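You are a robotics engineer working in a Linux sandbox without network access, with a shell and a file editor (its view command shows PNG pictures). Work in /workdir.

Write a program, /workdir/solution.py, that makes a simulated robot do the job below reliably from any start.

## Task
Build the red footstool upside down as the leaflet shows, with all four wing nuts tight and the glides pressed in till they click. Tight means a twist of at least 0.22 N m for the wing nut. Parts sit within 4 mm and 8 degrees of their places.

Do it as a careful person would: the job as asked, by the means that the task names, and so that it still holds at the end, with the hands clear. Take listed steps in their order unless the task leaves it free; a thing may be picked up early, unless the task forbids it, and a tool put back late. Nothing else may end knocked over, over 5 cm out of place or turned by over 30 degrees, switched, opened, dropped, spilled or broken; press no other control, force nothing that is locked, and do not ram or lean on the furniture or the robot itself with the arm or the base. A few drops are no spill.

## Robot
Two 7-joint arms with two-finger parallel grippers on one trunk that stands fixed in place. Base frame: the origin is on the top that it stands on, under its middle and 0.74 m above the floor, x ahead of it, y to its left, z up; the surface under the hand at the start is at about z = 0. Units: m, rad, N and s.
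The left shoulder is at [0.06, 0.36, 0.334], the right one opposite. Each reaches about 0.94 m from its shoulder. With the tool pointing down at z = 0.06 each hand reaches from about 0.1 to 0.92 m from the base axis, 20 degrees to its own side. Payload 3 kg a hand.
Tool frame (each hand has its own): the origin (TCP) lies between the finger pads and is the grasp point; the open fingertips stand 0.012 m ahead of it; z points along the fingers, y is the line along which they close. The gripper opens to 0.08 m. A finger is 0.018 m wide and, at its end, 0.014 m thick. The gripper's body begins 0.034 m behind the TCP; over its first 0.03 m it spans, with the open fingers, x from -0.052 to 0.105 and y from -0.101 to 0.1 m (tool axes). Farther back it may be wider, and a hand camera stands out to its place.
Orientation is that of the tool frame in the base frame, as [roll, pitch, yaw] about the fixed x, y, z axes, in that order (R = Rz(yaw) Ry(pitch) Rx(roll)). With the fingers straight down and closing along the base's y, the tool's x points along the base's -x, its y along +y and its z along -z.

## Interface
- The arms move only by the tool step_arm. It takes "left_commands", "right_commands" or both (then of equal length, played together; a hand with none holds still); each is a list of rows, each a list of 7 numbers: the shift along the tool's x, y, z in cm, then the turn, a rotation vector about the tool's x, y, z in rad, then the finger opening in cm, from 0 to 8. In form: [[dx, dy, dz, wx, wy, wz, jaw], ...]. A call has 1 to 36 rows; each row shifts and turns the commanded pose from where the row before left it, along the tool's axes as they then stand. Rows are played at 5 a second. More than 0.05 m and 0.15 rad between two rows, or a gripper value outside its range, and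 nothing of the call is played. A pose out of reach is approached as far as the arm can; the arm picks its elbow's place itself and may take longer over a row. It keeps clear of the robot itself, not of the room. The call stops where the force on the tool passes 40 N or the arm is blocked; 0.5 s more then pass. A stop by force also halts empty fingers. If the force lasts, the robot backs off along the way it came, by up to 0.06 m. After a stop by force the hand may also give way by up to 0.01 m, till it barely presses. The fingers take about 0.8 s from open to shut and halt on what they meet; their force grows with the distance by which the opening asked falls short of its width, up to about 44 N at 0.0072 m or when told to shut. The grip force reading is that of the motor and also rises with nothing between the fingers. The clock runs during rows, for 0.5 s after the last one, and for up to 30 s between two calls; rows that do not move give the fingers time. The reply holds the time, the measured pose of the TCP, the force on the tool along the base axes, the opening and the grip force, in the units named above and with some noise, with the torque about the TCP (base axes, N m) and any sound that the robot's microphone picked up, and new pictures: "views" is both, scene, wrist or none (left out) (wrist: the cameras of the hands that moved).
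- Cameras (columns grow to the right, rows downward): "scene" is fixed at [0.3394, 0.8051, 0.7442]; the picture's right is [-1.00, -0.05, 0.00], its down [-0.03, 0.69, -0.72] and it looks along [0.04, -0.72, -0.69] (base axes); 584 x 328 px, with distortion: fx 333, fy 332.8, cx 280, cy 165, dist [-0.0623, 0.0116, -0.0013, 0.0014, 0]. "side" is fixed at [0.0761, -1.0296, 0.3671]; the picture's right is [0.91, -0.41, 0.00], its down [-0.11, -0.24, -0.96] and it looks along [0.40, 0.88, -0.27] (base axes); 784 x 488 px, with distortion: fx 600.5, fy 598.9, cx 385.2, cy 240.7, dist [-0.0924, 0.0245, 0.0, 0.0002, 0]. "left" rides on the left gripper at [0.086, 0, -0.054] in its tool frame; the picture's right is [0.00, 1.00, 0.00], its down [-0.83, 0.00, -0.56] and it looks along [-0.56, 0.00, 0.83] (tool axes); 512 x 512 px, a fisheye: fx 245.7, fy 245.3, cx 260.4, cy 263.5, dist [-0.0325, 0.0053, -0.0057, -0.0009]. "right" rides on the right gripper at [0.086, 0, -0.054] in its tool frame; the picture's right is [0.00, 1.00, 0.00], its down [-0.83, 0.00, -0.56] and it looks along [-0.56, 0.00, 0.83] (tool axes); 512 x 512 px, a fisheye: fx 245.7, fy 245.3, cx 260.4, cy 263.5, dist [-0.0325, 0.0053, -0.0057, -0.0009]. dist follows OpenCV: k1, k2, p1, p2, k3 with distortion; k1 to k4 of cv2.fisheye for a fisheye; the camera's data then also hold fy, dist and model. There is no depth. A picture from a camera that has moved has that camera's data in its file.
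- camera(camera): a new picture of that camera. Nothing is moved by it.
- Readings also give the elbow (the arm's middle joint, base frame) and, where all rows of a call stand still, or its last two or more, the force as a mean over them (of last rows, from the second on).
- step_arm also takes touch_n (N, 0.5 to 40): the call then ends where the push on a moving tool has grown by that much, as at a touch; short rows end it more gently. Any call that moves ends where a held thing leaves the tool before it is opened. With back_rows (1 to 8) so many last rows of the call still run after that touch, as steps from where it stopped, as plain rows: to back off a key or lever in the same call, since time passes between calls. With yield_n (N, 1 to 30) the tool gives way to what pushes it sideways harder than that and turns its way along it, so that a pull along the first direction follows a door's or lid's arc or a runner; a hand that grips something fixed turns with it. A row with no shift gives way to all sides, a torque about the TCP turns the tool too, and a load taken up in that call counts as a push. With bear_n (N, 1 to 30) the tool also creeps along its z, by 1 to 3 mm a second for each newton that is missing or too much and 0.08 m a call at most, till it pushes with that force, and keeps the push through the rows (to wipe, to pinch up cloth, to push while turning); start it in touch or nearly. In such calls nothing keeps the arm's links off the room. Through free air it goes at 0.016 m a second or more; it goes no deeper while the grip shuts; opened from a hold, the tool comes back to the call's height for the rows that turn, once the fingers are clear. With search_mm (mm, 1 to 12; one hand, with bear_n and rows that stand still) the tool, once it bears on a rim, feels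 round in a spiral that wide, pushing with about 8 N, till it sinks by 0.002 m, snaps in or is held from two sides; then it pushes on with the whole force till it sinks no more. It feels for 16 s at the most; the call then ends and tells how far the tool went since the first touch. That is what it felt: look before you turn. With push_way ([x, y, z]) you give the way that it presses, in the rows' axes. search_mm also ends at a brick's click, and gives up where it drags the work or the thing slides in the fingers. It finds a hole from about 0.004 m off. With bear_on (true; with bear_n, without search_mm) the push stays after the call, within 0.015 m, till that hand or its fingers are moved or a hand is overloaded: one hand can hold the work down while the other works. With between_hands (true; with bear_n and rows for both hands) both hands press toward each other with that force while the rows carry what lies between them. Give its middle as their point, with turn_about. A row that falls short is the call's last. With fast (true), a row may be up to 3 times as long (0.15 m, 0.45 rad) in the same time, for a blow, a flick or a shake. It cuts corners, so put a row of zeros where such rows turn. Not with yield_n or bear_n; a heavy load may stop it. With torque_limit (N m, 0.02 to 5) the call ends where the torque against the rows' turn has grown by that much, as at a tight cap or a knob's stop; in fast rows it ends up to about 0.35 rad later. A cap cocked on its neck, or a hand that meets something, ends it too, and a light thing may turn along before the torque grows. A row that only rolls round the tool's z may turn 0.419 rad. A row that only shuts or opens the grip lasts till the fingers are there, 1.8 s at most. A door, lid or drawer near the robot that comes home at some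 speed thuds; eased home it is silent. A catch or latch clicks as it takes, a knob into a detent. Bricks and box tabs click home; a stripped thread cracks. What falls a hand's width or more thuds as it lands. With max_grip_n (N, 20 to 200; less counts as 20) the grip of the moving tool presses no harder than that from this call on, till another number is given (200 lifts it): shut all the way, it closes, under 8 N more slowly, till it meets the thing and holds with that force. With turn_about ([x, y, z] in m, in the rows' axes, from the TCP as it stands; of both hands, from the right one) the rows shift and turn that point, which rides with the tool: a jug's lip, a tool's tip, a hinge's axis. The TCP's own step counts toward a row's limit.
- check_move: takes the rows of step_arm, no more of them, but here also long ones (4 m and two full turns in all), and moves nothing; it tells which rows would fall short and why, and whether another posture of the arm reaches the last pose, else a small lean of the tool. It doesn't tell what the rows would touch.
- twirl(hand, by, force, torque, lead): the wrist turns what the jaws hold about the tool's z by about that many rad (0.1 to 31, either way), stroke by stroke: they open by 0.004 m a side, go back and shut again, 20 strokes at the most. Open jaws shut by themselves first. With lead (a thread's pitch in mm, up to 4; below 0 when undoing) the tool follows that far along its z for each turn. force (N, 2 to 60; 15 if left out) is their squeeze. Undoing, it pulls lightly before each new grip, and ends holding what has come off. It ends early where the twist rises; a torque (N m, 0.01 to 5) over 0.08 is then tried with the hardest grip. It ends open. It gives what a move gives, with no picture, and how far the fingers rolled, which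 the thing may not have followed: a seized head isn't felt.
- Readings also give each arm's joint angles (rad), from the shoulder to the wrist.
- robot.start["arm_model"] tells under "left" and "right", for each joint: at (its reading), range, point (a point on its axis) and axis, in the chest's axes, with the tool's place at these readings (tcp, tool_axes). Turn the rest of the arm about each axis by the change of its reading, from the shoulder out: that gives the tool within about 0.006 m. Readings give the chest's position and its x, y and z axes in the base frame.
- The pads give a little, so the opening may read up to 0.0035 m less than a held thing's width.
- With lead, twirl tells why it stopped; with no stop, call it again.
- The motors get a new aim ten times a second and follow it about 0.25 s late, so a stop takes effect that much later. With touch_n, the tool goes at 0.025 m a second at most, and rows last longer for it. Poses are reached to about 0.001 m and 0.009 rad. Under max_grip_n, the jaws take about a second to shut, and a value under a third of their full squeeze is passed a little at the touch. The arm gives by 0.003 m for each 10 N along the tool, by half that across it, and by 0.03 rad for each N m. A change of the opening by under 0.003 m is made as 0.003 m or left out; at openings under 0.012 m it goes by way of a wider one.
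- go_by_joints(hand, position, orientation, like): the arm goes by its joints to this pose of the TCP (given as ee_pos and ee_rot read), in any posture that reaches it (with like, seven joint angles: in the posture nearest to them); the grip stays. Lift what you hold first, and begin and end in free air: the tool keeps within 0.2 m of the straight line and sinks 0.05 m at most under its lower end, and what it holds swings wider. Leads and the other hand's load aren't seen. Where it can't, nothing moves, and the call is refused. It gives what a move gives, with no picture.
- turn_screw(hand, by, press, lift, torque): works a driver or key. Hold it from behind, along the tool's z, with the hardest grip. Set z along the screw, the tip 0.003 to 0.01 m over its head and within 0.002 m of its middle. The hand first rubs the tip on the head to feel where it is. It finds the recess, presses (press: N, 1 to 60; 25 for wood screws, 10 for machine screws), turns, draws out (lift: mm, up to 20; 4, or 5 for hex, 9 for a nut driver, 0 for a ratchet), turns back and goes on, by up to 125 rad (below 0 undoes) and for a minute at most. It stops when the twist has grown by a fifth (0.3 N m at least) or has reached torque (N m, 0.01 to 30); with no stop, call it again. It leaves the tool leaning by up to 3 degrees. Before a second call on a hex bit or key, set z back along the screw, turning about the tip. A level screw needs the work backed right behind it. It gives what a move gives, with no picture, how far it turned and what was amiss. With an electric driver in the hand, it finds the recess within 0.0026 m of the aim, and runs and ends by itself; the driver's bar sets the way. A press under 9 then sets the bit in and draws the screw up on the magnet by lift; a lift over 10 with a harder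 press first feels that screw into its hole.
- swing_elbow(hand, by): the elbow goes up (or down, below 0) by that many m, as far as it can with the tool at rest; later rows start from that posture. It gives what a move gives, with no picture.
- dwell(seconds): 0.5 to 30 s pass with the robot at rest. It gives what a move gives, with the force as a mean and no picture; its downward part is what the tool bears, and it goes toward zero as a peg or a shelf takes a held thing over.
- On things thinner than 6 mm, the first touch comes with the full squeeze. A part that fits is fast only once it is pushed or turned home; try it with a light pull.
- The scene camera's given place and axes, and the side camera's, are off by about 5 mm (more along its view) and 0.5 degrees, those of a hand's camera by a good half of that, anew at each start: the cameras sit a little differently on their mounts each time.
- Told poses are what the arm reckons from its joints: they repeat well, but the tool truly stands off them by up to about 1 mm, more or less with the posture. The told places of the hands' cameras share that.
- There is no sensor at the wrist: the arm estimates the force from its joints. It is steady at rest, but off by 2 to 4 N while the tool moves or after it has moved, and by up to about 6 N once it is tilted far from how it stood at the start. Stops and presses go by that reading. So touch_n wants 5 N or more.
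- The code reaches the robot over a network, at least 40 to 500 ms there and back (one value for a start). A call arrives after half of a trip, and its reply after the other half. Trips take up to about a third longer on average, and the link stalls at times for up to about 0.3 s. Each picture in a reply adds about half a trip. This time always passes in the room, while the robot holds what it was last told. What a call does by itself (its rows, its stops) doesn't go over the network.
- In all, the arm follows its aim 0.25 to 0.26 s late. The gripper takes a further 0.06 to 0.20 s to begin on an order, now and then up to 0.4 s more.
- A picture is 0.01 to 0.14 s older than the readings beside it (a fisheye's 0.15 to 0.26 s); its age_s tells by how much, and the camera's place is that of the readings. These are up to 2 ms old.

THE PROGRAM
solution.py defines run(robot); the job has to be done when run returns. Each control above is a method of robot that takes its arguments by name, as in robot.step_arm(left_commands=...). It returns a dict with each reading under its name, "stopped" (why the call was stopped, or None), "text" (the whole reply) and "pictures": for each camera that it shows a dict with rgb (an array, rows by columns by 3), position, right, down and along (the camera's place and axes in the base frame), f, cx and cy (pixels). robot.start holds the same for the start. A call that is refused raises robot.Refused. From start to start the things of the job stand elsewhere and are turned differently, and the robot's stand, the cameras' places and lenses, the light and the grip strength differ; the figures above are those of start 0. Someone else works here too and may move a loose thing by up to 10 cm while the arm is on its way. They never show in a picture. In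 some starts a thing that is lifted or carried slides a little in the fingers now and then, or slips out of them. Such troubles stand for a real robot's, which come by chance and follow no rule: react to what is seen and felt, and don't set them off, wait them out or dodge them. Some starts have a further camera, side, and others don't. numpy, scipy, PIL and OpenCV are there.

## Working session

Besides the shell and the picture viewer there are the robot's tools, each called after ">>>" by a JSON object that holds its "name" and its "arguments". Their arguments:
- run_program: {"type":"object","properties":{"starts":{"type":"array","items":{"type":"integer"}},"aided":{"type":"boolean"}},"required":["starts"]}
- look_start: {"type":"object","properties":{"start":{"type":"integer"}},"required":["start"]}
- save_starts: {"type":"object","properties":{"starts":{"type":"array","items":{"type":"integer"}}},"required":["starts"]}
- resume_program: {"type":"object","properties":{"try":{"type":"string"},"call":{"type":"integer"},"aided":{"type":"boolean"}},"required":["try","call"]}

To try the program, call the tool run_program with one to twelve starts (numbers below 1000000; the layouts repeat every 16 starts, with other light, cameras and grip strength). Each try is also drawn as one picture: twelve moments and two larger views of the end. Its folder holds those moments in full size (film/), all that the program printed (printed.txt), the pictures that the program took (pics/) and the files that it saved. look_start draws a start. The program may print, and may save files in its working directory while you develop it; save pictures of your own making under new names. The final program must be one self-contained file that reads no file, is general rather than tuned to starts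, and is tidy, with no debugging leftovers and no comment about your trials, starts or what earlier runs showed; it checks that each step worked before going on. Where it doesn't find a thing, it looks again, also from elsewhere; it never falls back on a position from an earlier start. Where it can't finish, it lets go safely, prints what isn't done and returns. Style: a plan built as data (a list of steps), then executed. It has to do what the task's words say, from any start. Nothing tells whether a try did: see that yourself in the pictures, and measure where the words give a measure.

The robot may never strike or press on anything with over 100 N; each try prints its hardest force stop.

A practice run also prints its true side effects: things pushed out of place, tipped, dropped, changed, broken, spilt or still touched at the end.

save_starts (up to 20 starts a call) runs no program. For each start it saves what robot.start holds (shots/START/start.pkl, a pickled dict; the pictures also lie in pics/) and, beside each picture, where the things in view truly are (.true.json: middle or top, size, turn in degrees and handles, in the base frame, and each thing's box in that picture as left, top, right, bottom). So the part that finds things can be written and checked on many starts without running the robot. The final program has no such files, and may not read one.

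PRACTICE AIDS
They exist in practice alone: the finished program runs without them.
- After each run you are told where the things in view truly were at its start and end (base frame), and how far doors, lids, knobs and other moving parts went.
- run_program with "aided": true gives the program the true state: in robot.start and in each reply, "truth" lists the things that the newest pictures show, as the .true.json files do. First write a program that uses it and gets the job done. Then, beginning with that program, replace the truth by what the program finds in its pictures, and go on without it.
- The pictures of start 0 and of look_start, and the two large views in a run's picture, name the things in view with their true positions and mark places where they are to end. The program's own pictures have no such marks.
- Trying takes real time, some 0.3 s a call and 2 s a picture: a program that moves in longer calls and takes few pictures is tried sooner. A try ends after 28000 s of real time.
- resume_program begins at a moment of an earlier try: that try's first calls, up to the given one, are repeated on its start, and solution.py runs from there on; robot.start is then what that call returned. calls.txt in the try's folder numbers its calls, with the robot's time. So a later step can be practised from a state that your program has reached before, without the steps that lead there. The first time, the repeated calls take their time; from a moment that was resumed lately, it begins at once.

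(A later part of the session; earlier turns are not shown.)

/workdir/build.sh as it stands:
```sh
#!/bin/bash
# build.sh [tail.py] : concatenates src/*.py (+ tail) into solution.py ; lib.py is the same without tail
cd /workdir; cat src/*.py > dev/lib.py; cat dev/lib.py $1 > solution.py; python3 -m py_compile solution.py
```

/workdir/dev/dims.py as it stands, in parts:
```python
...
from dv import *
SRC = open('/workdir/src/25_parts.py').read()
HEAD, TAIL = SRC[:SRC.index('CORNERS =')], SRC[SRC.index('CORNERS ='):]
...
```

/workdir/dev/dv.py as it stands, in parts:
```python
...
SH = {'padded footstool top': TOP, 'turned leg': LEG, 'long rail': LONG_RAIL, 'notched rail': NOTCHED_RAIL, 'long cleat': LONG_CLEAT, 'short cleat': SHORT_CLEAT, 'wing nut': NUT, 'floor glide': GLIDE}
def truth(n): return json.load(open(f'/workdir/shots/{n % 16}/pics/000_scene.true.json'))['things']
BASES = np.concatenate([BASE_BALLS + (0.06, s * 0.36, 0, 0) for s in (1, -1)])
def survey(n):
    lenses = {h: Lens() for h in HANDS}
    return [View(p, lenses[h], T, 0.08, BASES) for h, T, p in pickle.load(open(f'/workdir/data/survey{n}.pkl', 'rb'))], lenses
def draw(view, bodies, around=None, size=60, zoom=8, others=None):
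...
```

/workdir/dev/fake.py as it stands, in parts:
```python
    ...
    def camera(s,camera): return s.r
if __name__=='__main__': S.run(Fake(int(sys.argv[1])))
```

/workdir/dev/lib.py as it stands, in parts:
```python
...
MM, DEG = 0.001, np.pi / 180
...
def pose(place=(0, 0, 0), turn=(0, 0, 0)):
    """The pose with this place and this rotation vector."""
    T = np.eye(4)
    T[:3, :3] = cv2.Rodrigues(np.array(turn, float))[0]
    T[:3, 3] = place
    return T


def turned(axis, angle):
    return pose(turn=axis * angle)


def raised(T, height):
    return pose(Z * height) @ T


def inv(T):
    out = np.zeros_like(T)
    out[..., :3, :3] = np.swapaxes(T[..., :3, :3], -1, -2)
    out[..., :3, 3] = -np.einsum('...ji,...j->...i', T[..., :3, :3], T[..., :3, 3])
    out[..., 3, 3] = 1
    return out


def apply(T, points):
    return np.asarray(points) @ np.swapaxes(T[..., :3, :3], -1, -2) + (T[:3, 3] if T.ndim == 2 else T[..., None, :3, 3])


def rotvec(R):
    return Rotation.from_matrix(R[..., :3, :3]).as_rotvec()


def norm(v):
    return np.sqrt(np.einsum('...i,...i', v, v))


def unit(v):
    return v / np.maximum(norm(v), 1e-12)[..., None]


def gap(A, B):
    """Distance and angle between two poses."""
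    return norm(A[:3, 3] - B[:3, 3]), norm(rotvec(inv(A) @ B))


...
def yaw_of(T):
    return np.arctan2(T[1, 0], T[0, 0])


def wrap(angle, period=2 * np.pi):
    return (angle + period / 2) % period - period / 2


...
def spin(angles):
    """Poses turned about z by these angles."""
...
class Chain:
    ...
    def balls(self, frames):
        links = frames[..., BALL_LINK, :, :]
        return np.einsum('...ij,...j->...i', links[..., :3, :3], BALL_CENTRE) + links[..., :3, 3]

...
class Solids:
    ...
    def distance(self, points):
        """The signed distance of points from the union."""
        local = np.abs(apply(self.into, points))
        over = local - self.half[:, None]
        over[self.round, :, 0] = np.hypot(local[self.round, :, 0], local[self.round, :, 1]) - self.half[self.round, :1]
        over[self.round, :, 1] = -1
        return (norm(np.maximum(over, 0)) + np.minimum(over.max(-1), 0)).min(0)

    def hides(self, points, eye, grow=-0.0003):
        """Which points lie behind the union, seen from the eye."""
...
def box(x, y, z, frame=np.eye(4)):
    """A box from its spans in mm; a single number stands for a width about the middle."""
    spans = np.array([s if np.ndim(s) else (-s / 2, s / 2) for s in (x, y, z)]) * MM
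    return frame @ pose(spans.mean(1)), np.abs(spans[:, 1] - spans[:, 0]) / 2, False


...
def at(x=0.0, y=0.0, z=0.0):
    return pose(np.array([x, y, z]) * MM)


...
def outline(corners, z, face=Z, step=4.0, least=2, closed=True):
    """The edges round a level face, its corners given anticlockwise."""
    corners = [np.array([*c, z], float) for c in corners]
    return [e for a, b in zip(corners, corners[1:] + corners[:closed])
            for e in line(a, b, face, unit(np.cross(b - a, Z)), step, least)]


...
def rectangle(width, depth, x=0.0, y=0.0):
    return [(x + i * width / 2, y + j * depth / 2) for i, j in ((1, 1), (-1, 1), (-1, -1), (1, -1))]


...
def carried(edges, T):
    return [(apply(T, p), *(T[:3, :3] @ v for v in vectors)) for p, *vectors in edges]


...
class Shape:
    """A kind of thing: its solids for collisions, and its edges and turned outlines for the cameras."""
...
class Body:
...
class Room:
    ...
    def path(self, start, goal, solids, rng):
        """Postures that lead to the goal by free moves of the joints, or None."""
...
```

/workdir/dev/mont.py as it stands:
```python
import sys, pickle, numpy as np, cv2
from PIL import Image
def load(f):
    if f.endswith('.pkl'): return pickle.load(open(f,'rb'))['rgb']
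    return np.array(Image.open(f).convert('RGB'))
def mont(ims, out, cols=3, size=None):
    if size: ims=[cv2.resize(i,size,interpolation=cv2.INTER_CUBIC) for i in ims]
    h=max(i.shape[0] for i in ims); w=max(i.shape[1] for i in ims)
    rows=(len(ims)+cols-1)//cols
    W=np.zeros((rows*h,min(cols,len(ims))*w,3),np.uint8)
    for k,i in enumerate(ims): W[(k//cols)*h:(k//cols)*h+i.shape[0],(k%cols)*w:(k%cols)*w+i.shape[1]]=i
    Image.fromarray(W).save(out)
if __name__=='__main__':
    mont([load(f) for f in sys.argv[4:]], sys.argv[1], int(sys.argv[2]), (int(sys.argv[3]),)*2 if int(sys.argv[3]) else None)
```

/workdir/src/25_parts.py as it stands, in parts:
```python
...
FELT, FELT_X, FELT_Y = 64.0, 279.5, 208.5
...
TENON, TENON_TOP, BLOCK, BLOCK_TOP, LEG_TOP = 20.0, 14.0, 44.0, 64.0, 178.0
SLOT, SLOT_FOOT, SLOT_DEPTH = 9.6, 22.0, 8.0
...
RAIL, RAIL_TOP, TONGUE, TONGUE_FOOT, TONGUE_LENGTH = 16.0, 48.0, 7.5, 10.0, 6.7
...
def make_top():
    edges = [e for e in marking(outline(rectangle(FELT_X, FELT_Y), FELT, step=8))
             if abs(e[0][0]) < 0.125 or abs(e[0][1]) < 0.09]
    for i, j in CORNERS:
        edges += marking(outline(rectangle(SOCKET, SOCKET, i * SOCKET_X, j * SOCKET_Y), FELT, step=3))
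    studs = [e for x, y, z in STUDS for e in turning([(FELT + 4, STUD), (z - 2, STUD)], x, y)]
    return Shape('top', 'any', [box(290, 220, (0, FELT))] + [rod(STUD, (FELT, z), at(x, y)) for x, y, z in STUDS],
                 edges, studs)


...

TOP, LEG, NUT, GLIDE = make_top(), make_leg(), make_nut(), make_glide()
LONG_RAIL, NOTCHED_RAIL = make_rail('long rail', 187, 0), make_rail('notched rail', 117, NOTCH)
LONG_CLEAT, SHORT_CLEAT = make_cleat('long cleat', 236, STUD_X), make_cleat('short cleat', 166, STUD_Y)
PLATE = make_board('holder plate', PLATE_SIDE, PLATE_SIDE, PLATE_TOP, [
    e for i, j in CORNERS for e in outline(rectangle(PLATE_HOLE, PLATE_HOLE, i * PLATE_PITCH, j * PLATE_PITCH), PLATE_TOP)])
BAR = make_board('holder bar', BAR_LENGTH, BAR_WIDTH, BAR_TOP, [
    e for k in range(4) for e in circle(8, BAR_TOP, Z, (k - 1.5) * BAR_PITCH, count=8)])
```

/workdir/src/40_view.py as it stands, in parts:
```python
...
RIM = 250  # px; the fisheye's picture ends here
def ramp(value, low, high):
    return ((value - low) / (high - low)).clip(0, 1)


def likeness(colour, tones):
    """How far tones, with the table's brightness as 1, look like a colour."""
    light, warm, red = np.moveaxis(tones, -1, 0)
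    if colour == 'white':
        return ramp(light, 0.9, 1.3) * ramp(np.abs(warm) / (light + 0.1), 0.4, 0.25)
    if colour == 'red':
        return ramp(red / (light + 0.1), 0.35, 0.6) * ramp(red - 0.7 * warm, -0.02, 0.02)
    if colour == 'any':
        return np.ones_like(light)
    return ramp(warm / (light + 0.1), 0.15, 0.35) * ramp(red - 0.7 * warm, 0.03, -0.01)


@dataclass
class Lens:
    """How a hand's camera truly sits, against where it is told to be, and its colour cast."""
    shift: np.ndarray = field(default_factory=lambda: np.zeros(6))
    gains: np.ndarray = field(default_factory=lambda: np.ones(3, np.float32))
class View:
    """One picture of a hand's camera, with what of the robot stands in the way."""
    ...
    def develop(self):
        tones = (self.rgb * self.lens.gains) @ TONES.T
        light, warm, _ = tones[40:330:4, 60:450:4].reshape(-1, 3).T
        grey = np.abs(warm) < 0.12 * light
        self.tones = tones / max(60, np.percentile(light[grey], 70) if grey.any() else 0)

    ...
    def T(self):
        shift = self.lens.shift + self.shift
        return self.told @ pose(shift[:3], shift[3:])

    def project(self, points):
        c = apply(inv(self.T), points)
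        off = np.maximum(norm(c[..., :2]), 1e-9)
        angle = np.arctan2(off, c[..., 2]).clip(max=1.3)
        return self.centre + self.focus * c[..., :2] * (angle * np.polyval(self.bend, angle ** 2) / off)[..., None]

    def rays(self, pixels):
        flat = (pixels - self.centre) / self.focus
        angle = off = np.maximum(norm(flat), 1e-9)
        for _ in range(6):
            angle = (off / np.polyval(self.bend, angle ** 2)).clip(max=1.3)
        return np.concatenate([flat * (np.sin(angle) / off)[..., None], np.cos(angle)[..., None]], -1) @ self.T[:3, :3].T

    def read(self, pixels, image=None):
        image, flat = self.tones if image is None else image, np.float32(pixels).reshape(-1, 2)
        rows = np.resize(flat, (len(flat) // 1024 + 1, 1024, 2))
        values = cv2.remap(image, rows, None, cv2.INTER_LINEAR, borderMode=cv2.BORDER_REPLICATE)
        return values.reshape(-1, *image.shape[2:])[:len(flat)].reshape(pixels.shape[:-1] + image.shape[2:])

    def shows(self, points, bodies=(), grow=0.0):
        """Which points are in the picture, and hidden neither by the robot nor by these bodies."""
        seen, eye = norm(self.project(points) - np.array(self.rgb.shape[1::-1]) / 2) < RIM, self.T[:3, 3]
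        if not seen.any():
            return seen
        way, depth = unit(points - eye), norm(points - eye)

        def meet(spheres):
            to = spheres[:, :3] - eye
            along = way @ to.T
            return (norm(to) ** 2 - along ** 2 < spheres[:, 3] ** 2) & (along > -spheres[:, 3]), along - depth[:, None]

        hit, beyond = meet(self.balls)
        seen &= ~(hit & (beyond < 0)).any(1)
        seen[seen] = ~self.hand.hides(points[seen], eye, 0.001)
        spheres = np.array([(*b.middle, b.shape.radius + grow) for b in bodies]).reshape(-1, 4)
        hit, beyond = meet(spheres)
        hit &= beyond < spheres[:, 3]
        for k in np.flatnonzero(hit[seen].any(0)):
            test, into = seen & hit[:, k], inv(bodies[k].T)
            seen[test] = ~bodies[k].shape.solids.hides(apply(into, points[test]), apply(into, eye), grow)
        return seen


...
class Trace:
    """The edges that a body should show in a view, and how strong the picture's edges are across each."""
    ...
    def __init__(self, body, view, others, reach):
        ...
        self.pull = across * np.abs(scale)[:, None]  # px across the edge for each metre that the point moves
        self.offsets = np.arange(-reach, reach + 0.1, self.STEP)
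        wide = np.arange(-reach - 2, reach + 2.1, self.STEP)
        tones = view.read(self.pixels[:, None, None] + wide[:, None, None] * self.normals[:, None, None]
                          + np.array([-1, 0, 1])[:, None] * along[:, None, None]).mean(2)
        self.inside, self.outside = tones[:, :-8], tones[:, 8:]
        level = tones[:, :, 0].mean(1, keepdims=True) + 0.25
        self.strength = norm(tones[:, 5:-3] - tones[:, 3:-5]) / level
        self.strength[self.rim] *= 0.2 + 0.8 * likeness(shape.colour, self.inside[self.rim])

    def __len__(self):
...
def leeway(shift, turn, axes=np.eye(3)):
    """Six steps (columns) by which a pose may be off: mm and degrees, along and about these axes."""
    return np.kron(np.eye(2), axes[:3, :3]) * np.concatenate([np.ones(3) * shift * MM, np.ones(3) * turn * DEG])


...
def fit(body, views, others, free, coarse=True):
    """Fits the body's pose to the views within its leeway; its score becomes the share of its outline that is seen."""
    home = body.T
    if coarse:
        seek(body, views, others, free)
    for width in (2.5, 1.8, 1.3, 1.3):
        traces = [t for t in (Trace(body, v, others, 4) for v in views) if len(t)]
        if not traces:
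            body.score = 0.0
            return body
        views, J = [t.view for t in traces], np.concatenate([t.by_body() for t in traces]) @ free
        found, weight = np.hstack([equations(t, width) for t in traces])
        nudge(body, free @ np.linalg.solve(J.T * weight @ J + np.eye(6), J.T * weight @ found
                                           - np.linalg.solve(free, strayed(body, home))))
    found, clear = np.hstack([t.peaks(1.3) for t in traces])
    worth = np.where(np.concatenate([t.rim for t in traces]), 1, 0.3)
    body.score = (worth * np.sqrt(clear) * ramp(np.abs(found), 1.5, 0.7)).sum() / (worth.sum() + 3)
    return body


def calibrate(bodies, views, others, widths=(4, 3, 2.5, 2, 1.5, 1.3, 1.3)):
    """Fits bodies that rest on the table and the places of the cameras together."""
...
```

```bash
cd /workdir && python3 - <<'E'
s=open('src/25_parts.py').read()
s=s.replace('''TOP, LEG, NUT''','''def make_leaflet():
    slope = turned(Y, -60 * DEG)
    pieces = [box((0, 305), 420, (-3, 0), slope), box((0, 268), 420, (0, 3), at(195) @ turned(Y, -99 * DEG))]
    return Shape('leaflet', 'any', pieces, carried(outline(rectangle(305, 420, 152.5), 0, step=12), slope), step=0.008)


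LEAFLET = make_leaflet()
TOP, LEG, NUT''')
open('src/25_parts.py','w').write(s)
E
cat >> src/40_view.py <<'E'


def balance(views):
    """Takes the colour cast out of one camera's views: the table is grey."""
    table = np.stack(np.meshgrid(np.arange(0.08, 0.56, 0.02), np.arange(-0.44, 0.45, 0.02), [0]), -1).reshape(-1, 3)
    colours = np.concatenate([v.read(v.project(table[v.shows(table)]), v.rgb) for v in views]) + 1.0
    casts = np.log(colours / colours.mean(1, keepdims=True))
    usual = norm(casts - np.median(casts, 0)) < 0.08
    views[0].lens.gains = np.float32(np.exp(-np.median(casts[usual], 0)))
    for view in views:
        view.develop()
E
./build.sh; python3 - <<'E'
s=open('/workdir/dev/dv.py').read()
s=s.replace('''    return [View(p, lenses[h], T, 0.08, BASES) for h, T, p in pickle.load(open(f'/workdir/data/survey{n}.pkl', 'rb'))], lenses''','''    views = [View(p, lenses[h], T, 0.08, BASES) for h, T, p in pickle.load(open(f'/workdir/data/survey{n}.pkl', 'rb'))]
    balance(views[:5]); balance(views[5:])
    return views, lenses''')
open('/workdir/dev/dv.py','w').write(s)
E
cat > /tmp/a.py <<'E'
import sys; sys.path.insert(0,'/workdir/dev')
from dv import *
import matplotlib; matplotlib.use('Agg'); import matplotlib.pyplot as plt
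E
python3 /tmp/a.py 2>&1 | tail -1
cat > /tmp/a.py <<'E'
import sys; sys.path.insert(0,'/workdir/dev')
from dv import *
data={}
for n in (0,1,2,3,4,7,9,13,14,15,17):
    views,lenses=survey(n)
    bodies=[Body(SH[t['name']], pose((*t['centre'][:2],0), Z*t['yaw']*DEG)) for t in truth(n) if t['tilt']==0 and t['foot_top_z'][0]==0]
    calibrate(bodies, views, bodies,(4,2.5,1.5))
    for b in bodies:
        for v in views:
            P=apply(b.T,b.shape.cloud); N=b.shape.normals@b.T[:3,:3].T
            ok=(unit(v.T[:3,3]-P)*N).sum(1)>0.3; P=P[ok]; P=P[v.shows(P,bodies,-0.0005)]
            t=Trace(b,v,[],0)
            if len(P) and len(t):
                uv=v.project(P); uv=uv[cKDTree(t.pixels[t.rim] if t.rim.any() else t.pixels).query(uv)[0]>1.8]
                if b.shape is TOP: continue
                data.setdefault(b.shape.name.split()[-1],[]).append(v.read(uv))
    g=np.stack(np.meshgrid(np.arange(0.1, 0.5, 0.01), np.arange(-0.3, 0.3, 0.01), [0]), -1).reshape(-1, 3)
    for v in views:
        data.setdefault('table',[]).append(v.read(v.project(g[v.shows(g,bodies,0.002)])))
        P=apply(bodies[0].T,np.array([(x,s*107,64) for x in range(-120,120,5) for s in (1,-1)]+[(x,s*110,40) for x in range(-120,120,5) for s in (1,-1)])*MM); P=P[v.shows(P,bodies,-0.001)]
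        data.setdefault('red',[]).append(v.read(v.project(P)))
        P=apply(bodies[0].T,np.array([(x,s*60,64) for x in range(-90,90,5) for s in (1,-1)])*MM); P=P[v.shows(P,bodies,-0.001)]
        data.setdefault('felt',[]).append(v.read(v.project(P)))
        if n in (0,4,14):
            L=pose({0:(0.588,-0.02,0),4:(0.596,-0.253,0),14:(0.586,0.03,0)}[n])@turned(Y,-60*DEG)
            P=apply(L,np.array([(x,y,0) for x in range(20,290,10) for y in range(-180,180,10)])*MM); P=P[v.shows(P,bodies)]
            data.setdefault('paper',[]).append(v.read(v.project(P)))
for k,d in data.items():
    d=np.concatenate(d); l,w,r=d.T; q=(1,5,25,50,75,95,99)
    print(f'{k:6}',len(d),'L',np.percentile(l,q).round(2),'w',np.percentile(w/(l+0.1),q).round(2),'r',np.percentile(r/(l+0.1),q).round(2), 'hue',np.percentile(r/np.maximum(w,0.01),q).round(2) if k in 'leg rail cleat nut red' else '')
E
python3 /tmp/a.py
```

```text
ModuleNotFoundError: No module named 'matplotlib'
leg    97816 L [0.22 0.35 0.47 0.57 0.72 1.   1.17] w [0.26 0.47 0.59 0.65 0.7  0.78 0.87] r [0.13 0.23 0.29 0.33 0.36 0.41 0.47] hue [0.43 0.45 0.48 0.5  0.52 0.56 0.66]
rail   92908 L [0.31 0.37 0.49 0.6  0.92 1.21 1.34] w [0.3  0.48 0.57 0.62 0.67 0.73 0.8 ] r [0.14 0.22 0.27 0.3  0.33 0.37 0.41] hue [0.38 0.42 0.46 0.48 0.51 0.55 0.6 ]
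cleat  36254 L [0.46 0.64 1.1  1.33 1.44 1.54 1.61] w [0.12 0.2  0.3  0.35 0.39 0.44 0.55] r [-0.05 -0.    0.08  0.12  0.14  0.17  0.22] hue [-0.33 -0.    0.26  0.33  0.36  0.39  0.45]
nut    6377 L [0.26 0.33 0.47 0.62 0.83 1.15 1.36] w [0.03 0.12 0.52 0.69 0.81 1.02 1.2 ] r [-0.    0.03  0.12  0.21  0.26  0.33  0.42] hue [-0.    0.14  0.25  0.3   0.33  0.38  0.49]
glide  5366 L [1.24 1.42 1.57 1.65 1.73 1.87 1.93] w [-0.1  -0.09 -0.03  0.    0.04  0.09  0.09] r [-0.07 -0.06 -0.04 -0.01 -0.    0.04  0.05] hue 
table  126562 L [0.37 0.6  0.84 0.96 1.05 1.19 1.3 ] w [-0.03 -0.02 -0.01  0.    0.06  0.56  0.68] r [-0.02 -0.01 -0.    0.    0.04  0.28  0.35] hue 
red    11425 L [0.28 0.34 0.61 0.72 0.8  0.91 1.01] w [0.28 0.44 0.72 0.92 1.04 1.19 1.27] r [0.24 0.38 0.6  0.76 0.86 0.97 1.03] hue [0.79 0.81 0.82 0.83 0.84 0.86 0.89]
felt   6697 L [0.35 0.39 0.46 0.52 0.67 0.84 0.94] w [-0.03 -0.01  0.    0.01  0.02  0.03  0.08] r [-0.03 -0.01 -0.    0.    0.01  0.02  0.05] hue 
paper  16227 L [0.33 0.45 0.99 1.41 1.52 1.65 1.74] w [0.   0.04 0.07 0.08 0.16 0.38 0.52] r [-0.04 -0.01  0.01  0.02  0.06  0.2   0.35] hue 
```

```bash
cd /workdir && python3 - <<'E'
s=open('src/40_view.py').read()
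a=s.index('def likeness'); b=s.index('@dataclass\nclass Lens')
s=s[:a]+'''def likeness(colour, tones):
    """How far tones, with the table's brightness as 1, look like a colour."""
    light, warm, red = np.moveaxis(tones, -1, 0)
    warm, red = warm / (light + 0.1), red / (light + 0.1)
    if colour == 'wood':
        return ramp(warm, 0.12, 0.26) * ramp(red - 0.7 * warm, 0.04, -0.02)
    if colour == 'brass':
        return ramp(warm, 0.15, 0.35) * ramp(red - 0.41 * warm, 0.04, 0.0)
    if colour == 'red':
        return ramp(red, 0.15, 0.35) * ramp(red - 0.7 * warm, -0.02, 0.03)
    if colour == 'white':
        return ramp(light, 1.0, 1.3) * ramp(np.abs(warm), 0.3, 0.18)
    return ramp(np.abs(warm) + np.abs(red), 0.16, 0.08) * ramp(light, 0.3, 0.5)  # grey


'''+s[b:]
s=s.replace('''        self.strength[self.rim] *= 0.2 + 0.8 * likeness(shape.colour, self.inside[self.rim])
''','''        if shape.colour != 'red':
            self.strength[self.rim] *= 0.2 + 0.8 * likeness(shape.colour, self.inside[self.rim])
''')
s=s.replace('''    def shows(self, points, bodies=(), grow=0.0):''','''    def depths(self, bodies):
        """How far the view reaches before it meets the robot or these bodies, for each square of 4 pixels."""
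        eye, size = self.T[:3, 3], self.rgb.shape[0] // 4
        way = self.rays(np.mgrid[:size, :size][::-1].reshape(2, -1).T * 4 + 1.5)
        to = self.balls[:, :3] - eye
        along = way @ to.T
        hit = (norm(to) ** 2 - along ** 2 < self.balls[:, 3] ** 2) & (along > -self.balls[:, 3])
        depth = np.where(hit, along - self.balls[:, 3], 9).min(1)
        depth[self.hand.hides(eye + 0.25 * way, eye, 0.001)] = 0
        for body in bodies:
            cloud = apply(body.T, body.shape.cloud)
            column, row = (self.project(cloud) // 4).astype(int).clip(0, size - 1).T
            np.minimum.at(depth, row * size + column, norm(cloud - eye))
        depth[norm(np.mgrid[:size, :size].reshape(2, -1).T * 4 + 2 - 2.0 * size) > RIM] = 0
        return cv2.erode(np.float32(depth).reshape(size, size), np.ones((3, 3), np.uint8))

    def shows(self, points, bodies=(), grow=0.0):''')
open('src/40_view.py','w').write(s)
s=open('src/25_parts.py').read()
s=s.replace("Shape('top', 'any'","Shape('top', 'red'").replace("Shape('leaflet', 'any'","Shape('leaflet', 'white'")
open('src/25_parts.py','w').write(s)
E
cat > src/45_find.py <<'E'


# ---------------------------------------------------------------- finding things

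class Hull:
    """For each cell of a region, how well it has a colour in all the views that show it."""

    def __init__(self, views, colour, known, region, pitch=0.003, strict=1.2):
        self.low, self.pitch = np.array(region[0]), pitch
        blocks = np.ceil((np.array(region[1]) - self.low) / pitch / 4).astype(int)
        masks = [np.float32(likeness(colour, v.tones)) for v in views]
        if colour == 'white':
            masks = [m * ramp(v.tones[..., 0] / (cv2.medianBlur(np.uint8((v.tones[..., 0] * 100).clip(1, 255)), 61) / 100),
                              1.1, 1.25) if pitch < 0.005 else m for m, v in zip(masks, views)]
        depths = [v.depths(known) for v in views]

        def poll(cells, judge, leave):
            hits, misses = np.zeros((2, len(cells)))
            for view, mask, depth in zip(views, masks, depths):
                alive = np.flatnonzero(misses < leave)
                points = self.low + cells[alive] * pitch
                pixels, far = view.project(points), norm(points - view.T[:3, 3])
                column, row = (pixels // 4).astype(int).clip(0, len(depth) - 1).T
                shown, like = far < depth[row, column] + 0.008, judge(view, mask, pixels, far)
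                hits[alive] += shown * like
                misses[alive] += shown * (1 - like)
            return hits * (misses < leave), misses

        def nearby(view, mask, pixels, far):
            return view.read(pixels, cv2.distanceTransform(np.uint8(mask < 0.5), cv2.DIST_L2, 3)) * far < 3.2 * pitch * view.focus[0]

        cells = np.indices(blocks).reshape(3, -1).T * 4
        cells = cells[poll(cells + 1.5, nearby, 1.5)[0] >= min(2, len(views))]
        cells = (cells[:, None] + np.indices((4, 4, 4)).reshape(3, -1).T).reshape(-1, 3)
        hits, misses = poll(cells, lambda view, mask, pixels, far: view.read(pixels, mask), 2.5 / strict)
        value = np.exp(-strict * misses) * ramp(hits, 0.6 if len(views) > 1 else 0, min(1.8, len(views)))
        self.grid = np.zeros(blocks * 4 + 2, np.uint8)
        self.grid[tuple(cells.T + 1)] = value * 255
        self.points = self.low + cells[value > 0.3] * pitch
        for body in known:
            self.clear(body)

    def cells(self, points):
        cells = ((points - self.low) / self.pitch + 1.5).astype(np.int32)
        return tuple(cells[..., k].clip(0, self.grid.shape[k] - 1) for k in range(3))

    def clear(self, body, margin=0.003):
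        near = np.flatnonzero(norm(self.points - body.middle) < body.shape.radius + margin)
        near = near[body.shape.solids.distance(apply(inv(body.T), self.points[near])) < margin]
        self.grid[self.cells(self.points[near])] = 0
        self.points = np.delete(self.points, near, 0)

    def match(self, turns, places, points):
        return self.grid[self.cells(np.einsum('nij,mj->nmi', turns, points, optimize=True) + places[:, None])].mean(1) / 255

    def propose(self, shape, probes, rests, rng, count=40000):
        """Poses at which the shape fills the hull best, one for each place; rests None allows any turn and height."""
        inside, outside = (p - shape.middle for p in probes)
        if rests is None:
            points, turns = self.points, Rotation.random(count, rng).as_matrix()
        else:
            points, rest = self.points, np.array(rests)[rng.integers(len(rests), size=count)]
            turns = (spin(rng.uniform(0, 2 * np.pi, count)) @ rest)[:, :3, :3]
            heights = rest[:, 2, :3] @ shape.middle + rest[:, 2, 3]
            levels = np.unique((heights + turns[:, 2] @ inside[0]).round(3))
            points = points[np.abs(points[:, 2:] - levels).min(1) < 1.5 * self.pitch]
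        if not len(points):
            return []
        places = points[rng.integers(len(points), size=count)] - turns @ inside[0]
        loose = np.ones(6) if rests is None else np.array([1, 1, 0, 0, 0, 1])
        if rests is not None:
            places[:, 2] = heights
        keep = np.argsort(-self.match(turns, places, inside[:12]))[:2500]
        turns, places = turns[keep], places[keep]
        for spread in (0.006, 0.004, 0.003, 0.002, 0.001, 0):
            worth = self.match(turns, places, inside) - 0.7 * self.match(turns, places, outside)
            order, best = np.argsort(-worth), []
            while len(order) and len(best) < 10:
                near = norm(places[order] - places[order[0]]) < 0.02
                best.append(order[near][:4 if spread else 1])
                order = order[~near]
            best = np.concatenate(best)
            steps = rng.normal(size=(len(best), 30, 6)) * loose * spread * (np.arange(30) > 0)[:, None]
            turns, places, worth = turns[best], places[best], worth[best]
            if spread:
                turns = Rotation.from_rotvec(steps[..., 3:].reshape(-1, 3) / shape.radius).as_matrix() @ np.repeat(turns, 30, 0)
                places = (places[:, None] + steps[..., :3]).reshape(-1, 3)
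        return [pose(place, rotvec(turn)) @ pose(-shape.middle) for turn, place in zip(turns[worth > 0.25], places[worth > 0.25])]


def spread_out(points, count):
    """So many of the points, the first near their middle and each next as far from the others as can be."""
    chosen, far = [], -norm(points - points.mean(0))
    for k in range(count):
        chosen.append(points[far.argmax()])
        far = np.minimum(far if k else np.inf, norm(points - chosen[-1]))
    return np.array(chosen)


def probes_of(shape):
    """Points that have the shape's colour, and points next to them that have not."""
    if shape is TOP:
        return [np.array([e[0] for e in outline(rectangle(x, y), FELT, step=22)]) for x, y in ((286, 215), (255, 184))]
    if shape is LEAFLET:
        return [apply(turned(Y, -60 * DEG), [e[0] for e in outline(rectangle(305 + d, 420 + d, 152.5), 0, step=30)]) for d in (-16, 30)]
    inside, outside = shape.cloud - shape.normals * 0.0017, shape.cloud + shape.normals * 0.006
    return spread_out(inside[shape.solids.distance(inside) < -0.001], 50), spread_out(outside[shape.solids.distance(outside) > 0.005], 80)


def resting(shape, axis, angle):
    T = turned(axis, angle * DEG)
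    return raised(T, -apply(T, shape.cloud)[:, 2].min())


STOCK = {TOP: 1, LEAFLET: 1, PLATE: 1, LEG: 4, LONG_RAIL: 2, BAR: 1, LONG_CLEAT: 1, SHORT_CLEAT: 1, NOTCHED_RAIL: 2, NUT: 4, GLIDE: 4}
PROBES = {shape: probes_of(shape) for shape in STOCK}
ON_TABLE, ANYHOW = leeway((3, 3, 0.1), (0.05, 0.05, 3)), leeway(3, 4)


def overlap(a, b):
    """The share of one body's surface that lies well inside the other."""
    if norm(a.middle - b.middle) > a.shape.radius + b.shape.radius:
        return 0.0
    return max((q.shape.solids.distance(apply(inv(q.T) @ p.T, p.shape.cloud[::5])) < 0.001).mean() for p, q in ((a, b), (b, a)))


def slot_shades(leg, views, others):
    """For each side of a leg's block, how much darker its middle is than its flanks, and how well that is seen."""
    shades, weights = np.zeros((2, 4))
    points = np.array([(BLOCK / 2 + 0.7, y, z) for y in (0, -12, 12) for z in np.linspace(SLOT_FOOT + 8, BLOCK_TOP - 5, 8)]) * MM
    for k, view in itertools.product(range(4), views):
        T = leg.T @ turned(Z, k * np.pi / 2)
        spots = apply(T, points)
        facing = unit(view.T[:3, 3] - spots[4]) @ T[:3, 0]
        if facing > 0.15:
            seen = view.shows(spots, [b for b in others if b is not leg] + [leg], -3e-4).reshape(3, -1).all(0)
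            light = np.log(view.read(view.project(spots))[:, 0] + 0.05).reshape(3, -1)[:, seen]
            weight = facing * 0.3 / norm(view.T[:3, 3] - spots[4]) / 8
            shades[k] += weight * (light[1:].min(0) - light[0]).clip(-0.2, 0.5).sum()
            weights[k] += weight * seen.sum()
    return shades / np.maximum(weights, 1e-6), weights


def turn_to_slots(leg, views, others):
    """Turns a leg's model so that its slots lie where the dark stripes are; tells how sure that is."""
    shades, weights = slot_shades(leg, views, others)
    evidence = (shades - 0.1).clip(-0.1, 0.1) / 0.1 * weights
    pairs = evidence + np.roll(evidence, -1)
    leg.T = leg.T @ turned(Z, pairs.argmax() * np.pi / 2)
    return np.diff(np.sort(pairs))[-1]


def settle(body, views, others, free):
    """Fits a newly found body, also turned over in the ways that leave its bulk the same."""
    fit(body, views, others, free)
    if body.shape is LEG:
        turn_to_slots(body, views, others)
        return fit(body, views, others, free, coarse=False)
    if body.shape in (LONG_RAIL, NOTCHED_RAIL) and free is ANYHOW:
        twin = Body(body.shape, body.T @ at(z=RAIL_TOP) @ turned(X, np.pi))
        return max(body, fit(twin, views, others, free, coarse=False), key=lambda b: b.score)
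    return body


def discover(shapes, views, bodies, region, rng, least=0.55):
    """Looks in the views for those things of these shapes that the bodies lack, and adds them."""
    def lacking(shape):
        return STOCK[shape] - sum(b.shape is shape for b in bodies)

    for colour in dict.fromkeys(shape.colour for shape in shapes):
        kinds = [shape for shape in shapes if shape.colour == colour and lacking(shape)]
        large = TOP in kinds or LEAFLET in kinds
        hull = kinds and Hull(views, colour, bodies, region, *((0.005, 0.4) if large else ()))
        for free, shape in itertools.product((ON_TABLE,) if large else (ON_TABLE, ANYHOW), kinds):
            refused = []
            for _ in range(STOCK[shape] + 1):
                poses = hull.propose(shape, PROBES[shape], [np.eye(4)] if free is ON_TABLE else None, rng) if lacking(shape) else []
                poses = [T for T in poses if all(np.greater(gap(T, R), (0.005, 0.15)).any() for R in refused)]
                found = [settle(Body(shape, T), views, bodies, free) for T in poses[:lacking(shape) + 1]]
                refused += poses[:len(found)]
                for body in sorted(found, key=lambda b: -b.score):
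                    if DEBUG: print('   ', shape.name, free is ANYHOW, body.middle, round(body.score, 2))
                    if lacking(shape) and body.score > least and all(overlap(body, b) < 0.15 for b in bodies):
                        bodies.append(body)
                        hull.clear(body)
DEBUG = False
E
./build.sh; cat > dev/t_detect.py <<'E'
import sys; sys.path.insert(0,'/workdir/dev')
from dv import *
REG=((-0.07,-0.72,0),(0.8,0.72,0.2))
def detect(n, debug=False):
    lib.DEBUG=debug
    views,lenses=survey(n); bodies=[]; rng=np.random.default_rng(0); ts=[time.time()]
    discover([TOP],views,bodies,((0,-0.6,0.05),(0.8,0.6,0.08)),rng,0.3); ts.append(time.time())
    calibrate(bodies,views,bodies,(4,3,2)); ts.append(time.time())
    discover([LEAFLET],views,bodies,((0.4,-0.72,0),(0.86,0.72,0.29)),rng,0.3); ts.append(time.time())
    discover([s for s in STOCK if s.colour=='wood'],views,bodies,REG,rng,0.5); ts.append(time.time())
    calibrate([b for b in bodies if abs(b.T[2,3])<0.0005 and b.T[2,2]>0.9999 and b.shape is not LEAFLET],views,bodies,(2.5,2,1.5)); ts.append(time.time())
    discover([NUT,GLIDE],views,bodies,REG,rng); ts.append(time.time())
    return views,bodies,np.diff(ts).round(1)
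def report(n,bodies):
    out=[]; used=set()
    for t in truth(n):
        c=[b for b in bodies if b.shape is SH[t['name']] and norm(b.middle-t['centre'])<0.008]
        if not c: out.append(f"MISSING {t['name']} {t['centre']} {t['tilt']}"); continue
        b=c[0]; used.add(b); per={LEG:360,GLIDE:1e-6}.get(b.shape,180)*DEG
        e=wrap(yaw_of(b.T)-t['yaw']*DEG,per)/DEG; tilt=np.arccos(b.T[2,2].clip(-1,1))/DEG
        if (abs(e)>4 and t['tilt']==0) or abs(tilt-t['tilt'])>3: out.append(f"YAW {t['name']} {t['centre']} {e:.0f} tilt {tilt:.0f}/{t['tilt']}")
    for s,k in STOCK.items():
        have=[b for b in bodies if b.shape is s]
        if len(have)<k: out.append(f'lack {s.name} {k-len(have)}')
        out+=[f'FALSE {s.name} {b.middle} {b.score:.2f}' for b in have if b not in used and s not in (GLIDE,LEAFLET,PLATE,BAR)]
    return out
if __name__=='__main__':
  for n in map(int,sys.argv[1:]):
    views,bodies,ts=detect(n,len(sys.argv)==2)
    print(n,ts,'min',min((round(b.score,2),b.shape.name) for b in bodies),report(n,bodies))
    pickle.dump([(b.shape.name,b.T,b.score) for b in bodies],open(f'/workdir/data/found{n}.pkl','wb'))
  mont([draw(views[k],bodies,zoom=2) for k in (1,6)],'/workdir/pics/tmp.png',2)
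E
python3 dev/t_detect.py 4
```

```text
    top False [ 0.361 -0.206  0.069] 0.66
    top False [ 0.361 -0.226  0.069] 0.23
    leaflet False [ 0.691 -0.255  0.132] 0.58
    leaflet False [ 0.698 -0.253  0.132] 0.39
    holder plate False [0.429 0.109 0.012] 0.72
    holder plate False [0.429 0.131 0.012] 0.36
    leg False [ 0.532 -0.089  0.089] 0.77
    leg False [0.176 0.204 0.089] 0.77
    leg False [0.334 0.258 0.089] 0.77
    leg False [0.564 0.017 0.089] 0.75
    leg False [0.307 0.626 0.089] 0.18
    long rail False [ 0.522 -0.473  0.024] 0.89
    long rail False [ 0.455 -0.487  0.024] 0.88
    long rail False [ 0.457 -0.511  0.024] 0.64
    holder bar False [0.302 0.12  0.01 ] 0.81
    holder bar False [0.302 0.14  0.01 ] 0.63
    long cleat False [ 0.314 -0.512  0.006] 0.86
    long cleat False [ 0.314 -0.533  0.006] 0.66
    short cleat False [ 0.186 -0.509  0.006] 0.79
    short cleat False [ 0.17  -0.525  0.006] 0.56
    notched rail False [ 0.405 -0.596  0.024] 0.84
    notched rail False [ 0.183 -0.24   0.024] 0.82
    notched rail False [ 0.404 -0.606  0.024] 0.55
    wing nut False [0.554 0.166 0.011] 0.87
    wing nut False [ 0.136 -0.032  0.011] 0.84
    wing nut False [ 0.454 -0.031  0.011] 0.83
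    wing nut False [0.673 0.047 0.011] 0.81
    glide False [0.227 0.26  0.011] 0.84
    glide False [ 0.204 -0.108  0.011] 0.78
    glide False [0.39  0.277 0.011] 0.77
    glide False [0.116 0.03  0.011] 0.76
4 [1.  0.1 1.3 4.6 0.8 2.1] min (np.float64(0.58), 'leaflet') []
```

```bash
cd /workdir && python3 - <<'E'
s=open('src/40_view.py').read()
s=s.replace('''    worth = np.where(np.concatenate([t.rim for t in traces]), 1, 0.3)
    body.score = (worth * np.sqrt(clear) * ramp(np.abs(found), 1.5, 0.7)).sum() / (worth.sum() + 3)
''','''    worth = np.where(np.concatenate([t.rim for t in traces]), 1, 0.3)[:, None] \\
        * (unit(np.concatenate([t.pull for t in traces])) @ body.T[:3, :3]) ** 2
    met, due = np.sqrt(clear) * ramp(np.abs(found), 1.5, 0.7) @ worth, worth.sum(0)
    overall = met.sum() / (due.sum() + 3)
    body.score = float(overall + ((met + 2 * overall) / (due + 2)).min()) / 2
''')
open('src/40_view.py','w').write(s)
E
./build.sh; export OMP_NUM_THREADS=1 OPENBLAS_NUM_THREADS=1; (python3 dev/t_detect.py 0 1 2 3 5 6 7 8 > /tmp/o1 2>&1 &  python3 dev/t_detect.py 9 10 11 12 13 14 15 17 4 > /tmp/o2 2>&1; wait); cat /tmp/o1 /tmp/o2
```

```text
0 [ 1.   0.1  1.4 11.4  0.9  2.9] min (0.48, 'top') ['MISSING long cleat [0.247, -0.346, 0.006] 0', 'MISSING short cleat [0.176, -0.11, 0.006] 0', 'FALSE long cleat [ 0.246 -0.345  0.014] 0.61', 'lack short cleat 1']
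1 [ 0.9  0.2  1.3 19.3  0.6  6.1] min (0.5, 'top') ['MISSING turned leg [0.194, 0.373, 0.089] 0', 'MISSING turned leg [0.381, 0.087, 0.081] 30', 'MISSING notched rail [0.496, -0.489, 0.024] 0', 'MISSING long cleat [0.323, -0.37, 0.006] 0', 'MISSING short cleat [0.195, -0.311, 0.006] 0', 'MISSING wing nut [0.528, 0.045, 0.01] 0', 'MISSING wing nut [0.526, 0.322, 0.01] 0', 'MISSING wing nut [0.22, 0.201, 0.01] 0', 'MISSING floor glide [0.153, -0.002, 0.011] 0', 'MISSING floor glide [0.269, 0.363, 0.011] 0', 'lack holder plate 1', 'lack leg 2', 'lack holder bar 1', 'lack long cleat 1', 'lack short cleat 1', 'lack notched rail 1', 'lack wing nut 4', 'lack glide 3']
2 [ 0.7  0.1  1.1 12.8  0.4  4.3] min (0.5, 'top') ['YAW turned leg [0.4, 0.429, 0.089] -105 tilt 1/0', 'MISSING turned leg [0.543, 0.327, 0.089] 0', 'MISSING turned leg [0.491, -0.087, 0.089] 0', 'MISSING notched rail [0.409, -0.282, 0.024] 0', 'YAW wing nut [0.152, 0.217, 0.01] 10 tilt 0/0', 'MISSING floor glide [0.025, 0.222, 0.011] 0', 'lack leg 1', 'FALSE leg [0.545 0.329 0.081] 0.67', 'lack notched rail 1', 'lack glide 3']
3 [ 0.7  0.1  1.  17.   0.4  6. ] min (0.46, 'leaflet') ['MISSING turned leg [0.175, -0.012, 0.089] 0', 'MISSING turned leg [0.497, 0.015, 0.02] 95', 'YAW short cleat [0.05, -0.215, 0.006] 0 tilt 60/0', 'MISSING wing nut [0.074, 0.229, 0.01] 0', 'MISSING wing nut [0.343, 0.375, 0.01] 0', 'MISSING wing nut [0.188, 0.107, 0.01] 0', 'MISSING wing nut [0.213, 0.228, 0.01] 0', 'MISSING floor glide [0.46, 0.325, 0.011] 0', 'lack leg 2', 'lack holder bar 1', 'lack wing nut 4', 'lack glide 4']
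5 [0.9 0.1 1.1 8.4 0.6 5.7] min (0.48, 'top') ['YAW notched rail [0.667, -0.319, 0.024] -0 tilt 4/0', 'MISSING long cleat [0.374, -0.475, 0.006] 0', 'YAW short cleat [0.151, -0.218, 0.006] -0 tilt 58/0', 'YAW floor glide [0.214, 0.349, 0.011] -0 tilt 37/0', 'lack leaflet 1', 'FALSE long cleat [ 0.373 -0.475  0.016] 0.61', 'lack glide 3']
6 [1.  0.1 1.3 6.2 1.1 4.9] min (0.62, 'leaflet') ['MISSING short cleat [0.221, -0.393, 0.006] 0', 'lack short cleat 1', 'lack glide 1']
7 [ 1.   0.2  1.8 11.8  0.8  4.2] min (0.52, 'top') ['MISSING turned leg [0.389, 0.321, 0.096] 0', 'MISSING long cleat [0.368, -0.221, 0.006] 0', 'MISSING floor glide [0.461, 0.255, 0.011] 0', 'lack leaflet 1', 'lack leg 1', 'lack long cleat 1', 'lack glide 4']
8 [0.7 0.1 1.2 7.3 0.7 4.1] min (0.5, 'holder plate') ['MISSING turned leg [0.389, 0.318, 0.096] 0', 'YAW turned leg [0.547, 0.437, 0.089] 90 tilt 0/0', 'MISSING floor glide [0.105, 0.235, 0.011] 0', 'lack leg 1', 'lack glide 1']
9 [1.  0.1 1.3 7.4 0.7 3.7] min (0.5, 'long rail') ['YAW long cleat [0.214, -0.441, 0.006] -0 tilt 11/0', 'lack holder plate 1', 'lack glide 1']
10 [ 0.9  0.1  1.2 19.5  0.2  4.7] min (0.45, 'top') ['MISSING turned leg [0.537, -0.066, 0.089] 0', 'MISSING turned leg [0.516, -0.183, 0.089] 0', 'MISSING long rail [0.428, -0.5, 0.024] 0', 'MISSING long rail [0.528, -0.513, 0.024] 0', 'MISSING notched rail [0.365, -0.434, 0.024] 0', 'MISSING notched rail [0.245, -0.41, 0.024] 0', 'MISSING long cleat [0.29, -0.601, 0.006] 0', 'MISSING short cleat [0.19, -0.291, 0.006] 0', 'MISSING wing nut [0.443, 0.286, 0.01] 0', 'MISSING wing nut [0.228, 0.036, 0.01] 0', 'MISSING wing nut [0.162, 0.049, 0.01] 0', 'lack leg 2', 'lack long rail 2', 'lack holder bar 1', 'lack long cleat 1', 'lack short cleat 1', 'lack notched rail 2', 'lack wing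 nut 4']
11 [0.8 0.1 1.4 4.6 0.9 3.7] min (0.57, 'top') ['lack leaflet 1', 'lack glide 3']
12 [ 0.7  0.1  1.1 12.6  0.4  5.6] min (0.58, 'top') ['MISSING long rail [0.359, -0.298, 0.024] 0', 'MISSING long rail [0.456, -0.307, 0.024] 0', 'MISSING notched rail [0.405, -0.124, 0.024] 0', 'MISSING notched rail [0.308, -0.238, 0.024] 0', 'MISSING long cleat [0.255, -0.223, 0.006] 0', 'MISSING short cleat [0.01, -0.22, 0.006] 0', 'MISSING wing nut [0.477, 0.483, 0.01] 0', 'MISSING wing nut [0.397, 0.494, 0.01] 0', 'MISSING floor glide [0.251, 0.584, 0.011] 0', 'lack leaflet 1', 'lack long rail 2', 'lack long cleat 1', 'lack short cleat 1', 'lack notched rail 2', 'lack wing nut 2', 'lack glide 4']
13 [0.8 0.1 1.1 4.3 0.8 2.3] min (0.59, 'holder plate') ['YAW wing nut [0.024, 0.143, 0.01] 4 tilt 0/0']
14 [0.8 0.1 1.1 6.7 0.9 3.3] min (0.51, 'top') ['MISSING long cleat [0.293, -0.279, 0.006] 0', 'MISSING wing nut [0.217, 0.011, 0.01] 0', 'YAW wing nut [0.271, 0.453, 0.01] 5 tilt 0/0', 'lack long cleat 1', 'lack wing nut 1']
15 [0.7 0.1 1.  8.8 0.7 4.5] min (0.43, 'leaflet') ['MISSING turned leg [0.563, 0.159, 0.089] 0', 'MISSING wing nut [0.137, -0.246, 0.01] 0', 'lack leg 1', 'lack wing nut 1', 'lack glide 1']
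17 [ 0.8  0.1  1.1 15.5  0.5  4.4] min (0.5, 'long rail') ['YAW turned leg [0.505, -0.143, 0.089] 5 tilt 1/0', 'MISSING notched rail [0.496, -0.489, 0.024] 0', 'MISSING long cleat [0.323, -0.37, 0.006] 0', 'MISSING short cleat [0.195, -0.311, 0.006] 0', 'MISSING wing nut [0.528, 0.045, 0.01] 0', 'MISSING wing nut [0.526, 0.322, 0.01] 0', 'MISSING wing nut [0.22, 0.201, 0.01] 0', 'lack long cleat 1', 'lack short cleat 1', 'lack notched rail 1', 'lack wing nut 3', 'FALSE wing nut [0.085 0.149 0.011] 0.66']
4 [0.8 0.1 1.  4.8 1.  2.3] min (0.53, 'leaflet') []
```

```bash
cd /workdir
cat > /tmp/a.py <<'E'
import sys; sys.path.insert(0,'/workdir/dev')
from dv import *
ims=[]
for n in (10,12,3,17,0):
    views,lenses=survey(n)
    bodies=[Body(SH[t['name']], pose((*t['centre'][:2],0), Z*t['yaw']*DEG)) for t in truth(n) if t['tilt']==0 and t['foot_top_z'][0]==0]
    calibrate(bodies, views, bodies)
    print(n,'all',[np.r_[l.shift[:3]*1000, l.shift[3:]/DEG].round(2) for l in lenses.values()], round(fit(bodies[0],views,bodies,ON_TABLE,False).score,2))
    if n in (10,17): ims+=[draw(views[k],bodies,apply(bodies[0].T,p),40,6) for k,p in ((6,(0.12,0.085,0.064)),(6,(-0.12,-0.085,0.064)),(3,(-0.12,-0.085,0.064)),(5,(0.12,0.085,0.064)))]
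    views,lenses=survey(n); bodies=[]; rng=np.random.default_rng(0)
    discover([TOP],views,bodies,((0,-0.6,0.05),(0.8,0.6,0.08)),rng,0.3)
    calibrate(bodies,views,bodies,(4,3,2))
    print(n,'top',[np.r_[l.shift[:3]*1000, l.shift[3:]/DEG].round(2) for l in lenses.values()], round(fit(bodies[0],views,bodies,ON_TABLE,False).score,2))
mont(ims,'/workdir/pics/tmp.png',4)
E
OMP_NUM_THREADS=1 python3 /tmp/a.py
```

```text
10 all [array([-0.43,  0.45, -7.11, -0.13,  0.22,  0.21]), array([ 5.41,  0.7 ,  1.43, -0.09,  0.04, -0.03])] 0.66
10 top [array([-2.12, -0.1 , -1.91, -0.03,  0.46,  0.09]), array([ 1.89, -0.16,  0.64, -0.15, -0.07,  0.09])] 0.57
12 all [array([ 0.94,  1.31, -1.92, -0.04, -0.04, -0.16]), array([ 2.43,  4.36,  3.11, -0.16, -0.14, -0.24])] 0.69
12 top [array([-0.76,  0.53, -1.33, -0.14,  0.18, -0.16]), array([-0.06,  0.65,  0.59, -0.01,  0.  ,  0.11])] 0.62
3 all [array([ 2.  ,  1.44, -4.24,  0.13,  0.15,  0.18]), array([ 2.85, -0.87, -3.95, -0.29,  0.03,  0.31])] 0.71
3 top [array([ 0.84, -0.19, -0.75, -0.12,  0.06, -0.03]), array([ 3.93, -2.16, -0.18, -0.27, -0.31, -0.07])] 0.58
17 all [array([ 0.24,  1.79, -2.83,  0.35, -0.21, -0.13]), array([-0.64,  2.87, -5.67, -0.3 , -0.04, -0.17])] 0.71
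17 top [array([-1.21,  0.11, -0.69,  0.07,  0.1 , -0.1 ]), array([-1.96, -0.82,  0.61, -0.28,  0.27, -0.  ])] 0.62
0 all [array([ 0.95,  2.38,  4.43, -0.01,  0.13,  0.13]), array([-0.48,  0.93,  3.03, -0.4 ,  0.14, -0.26])] 0.72
0 top [array([-0.57,  1.36,  3.41, -0.1 ,  0.11,  0.2 ]), array([-0.45,  0.44,  2.32, -0.01,  0.11, -0.14])] 0.63
```

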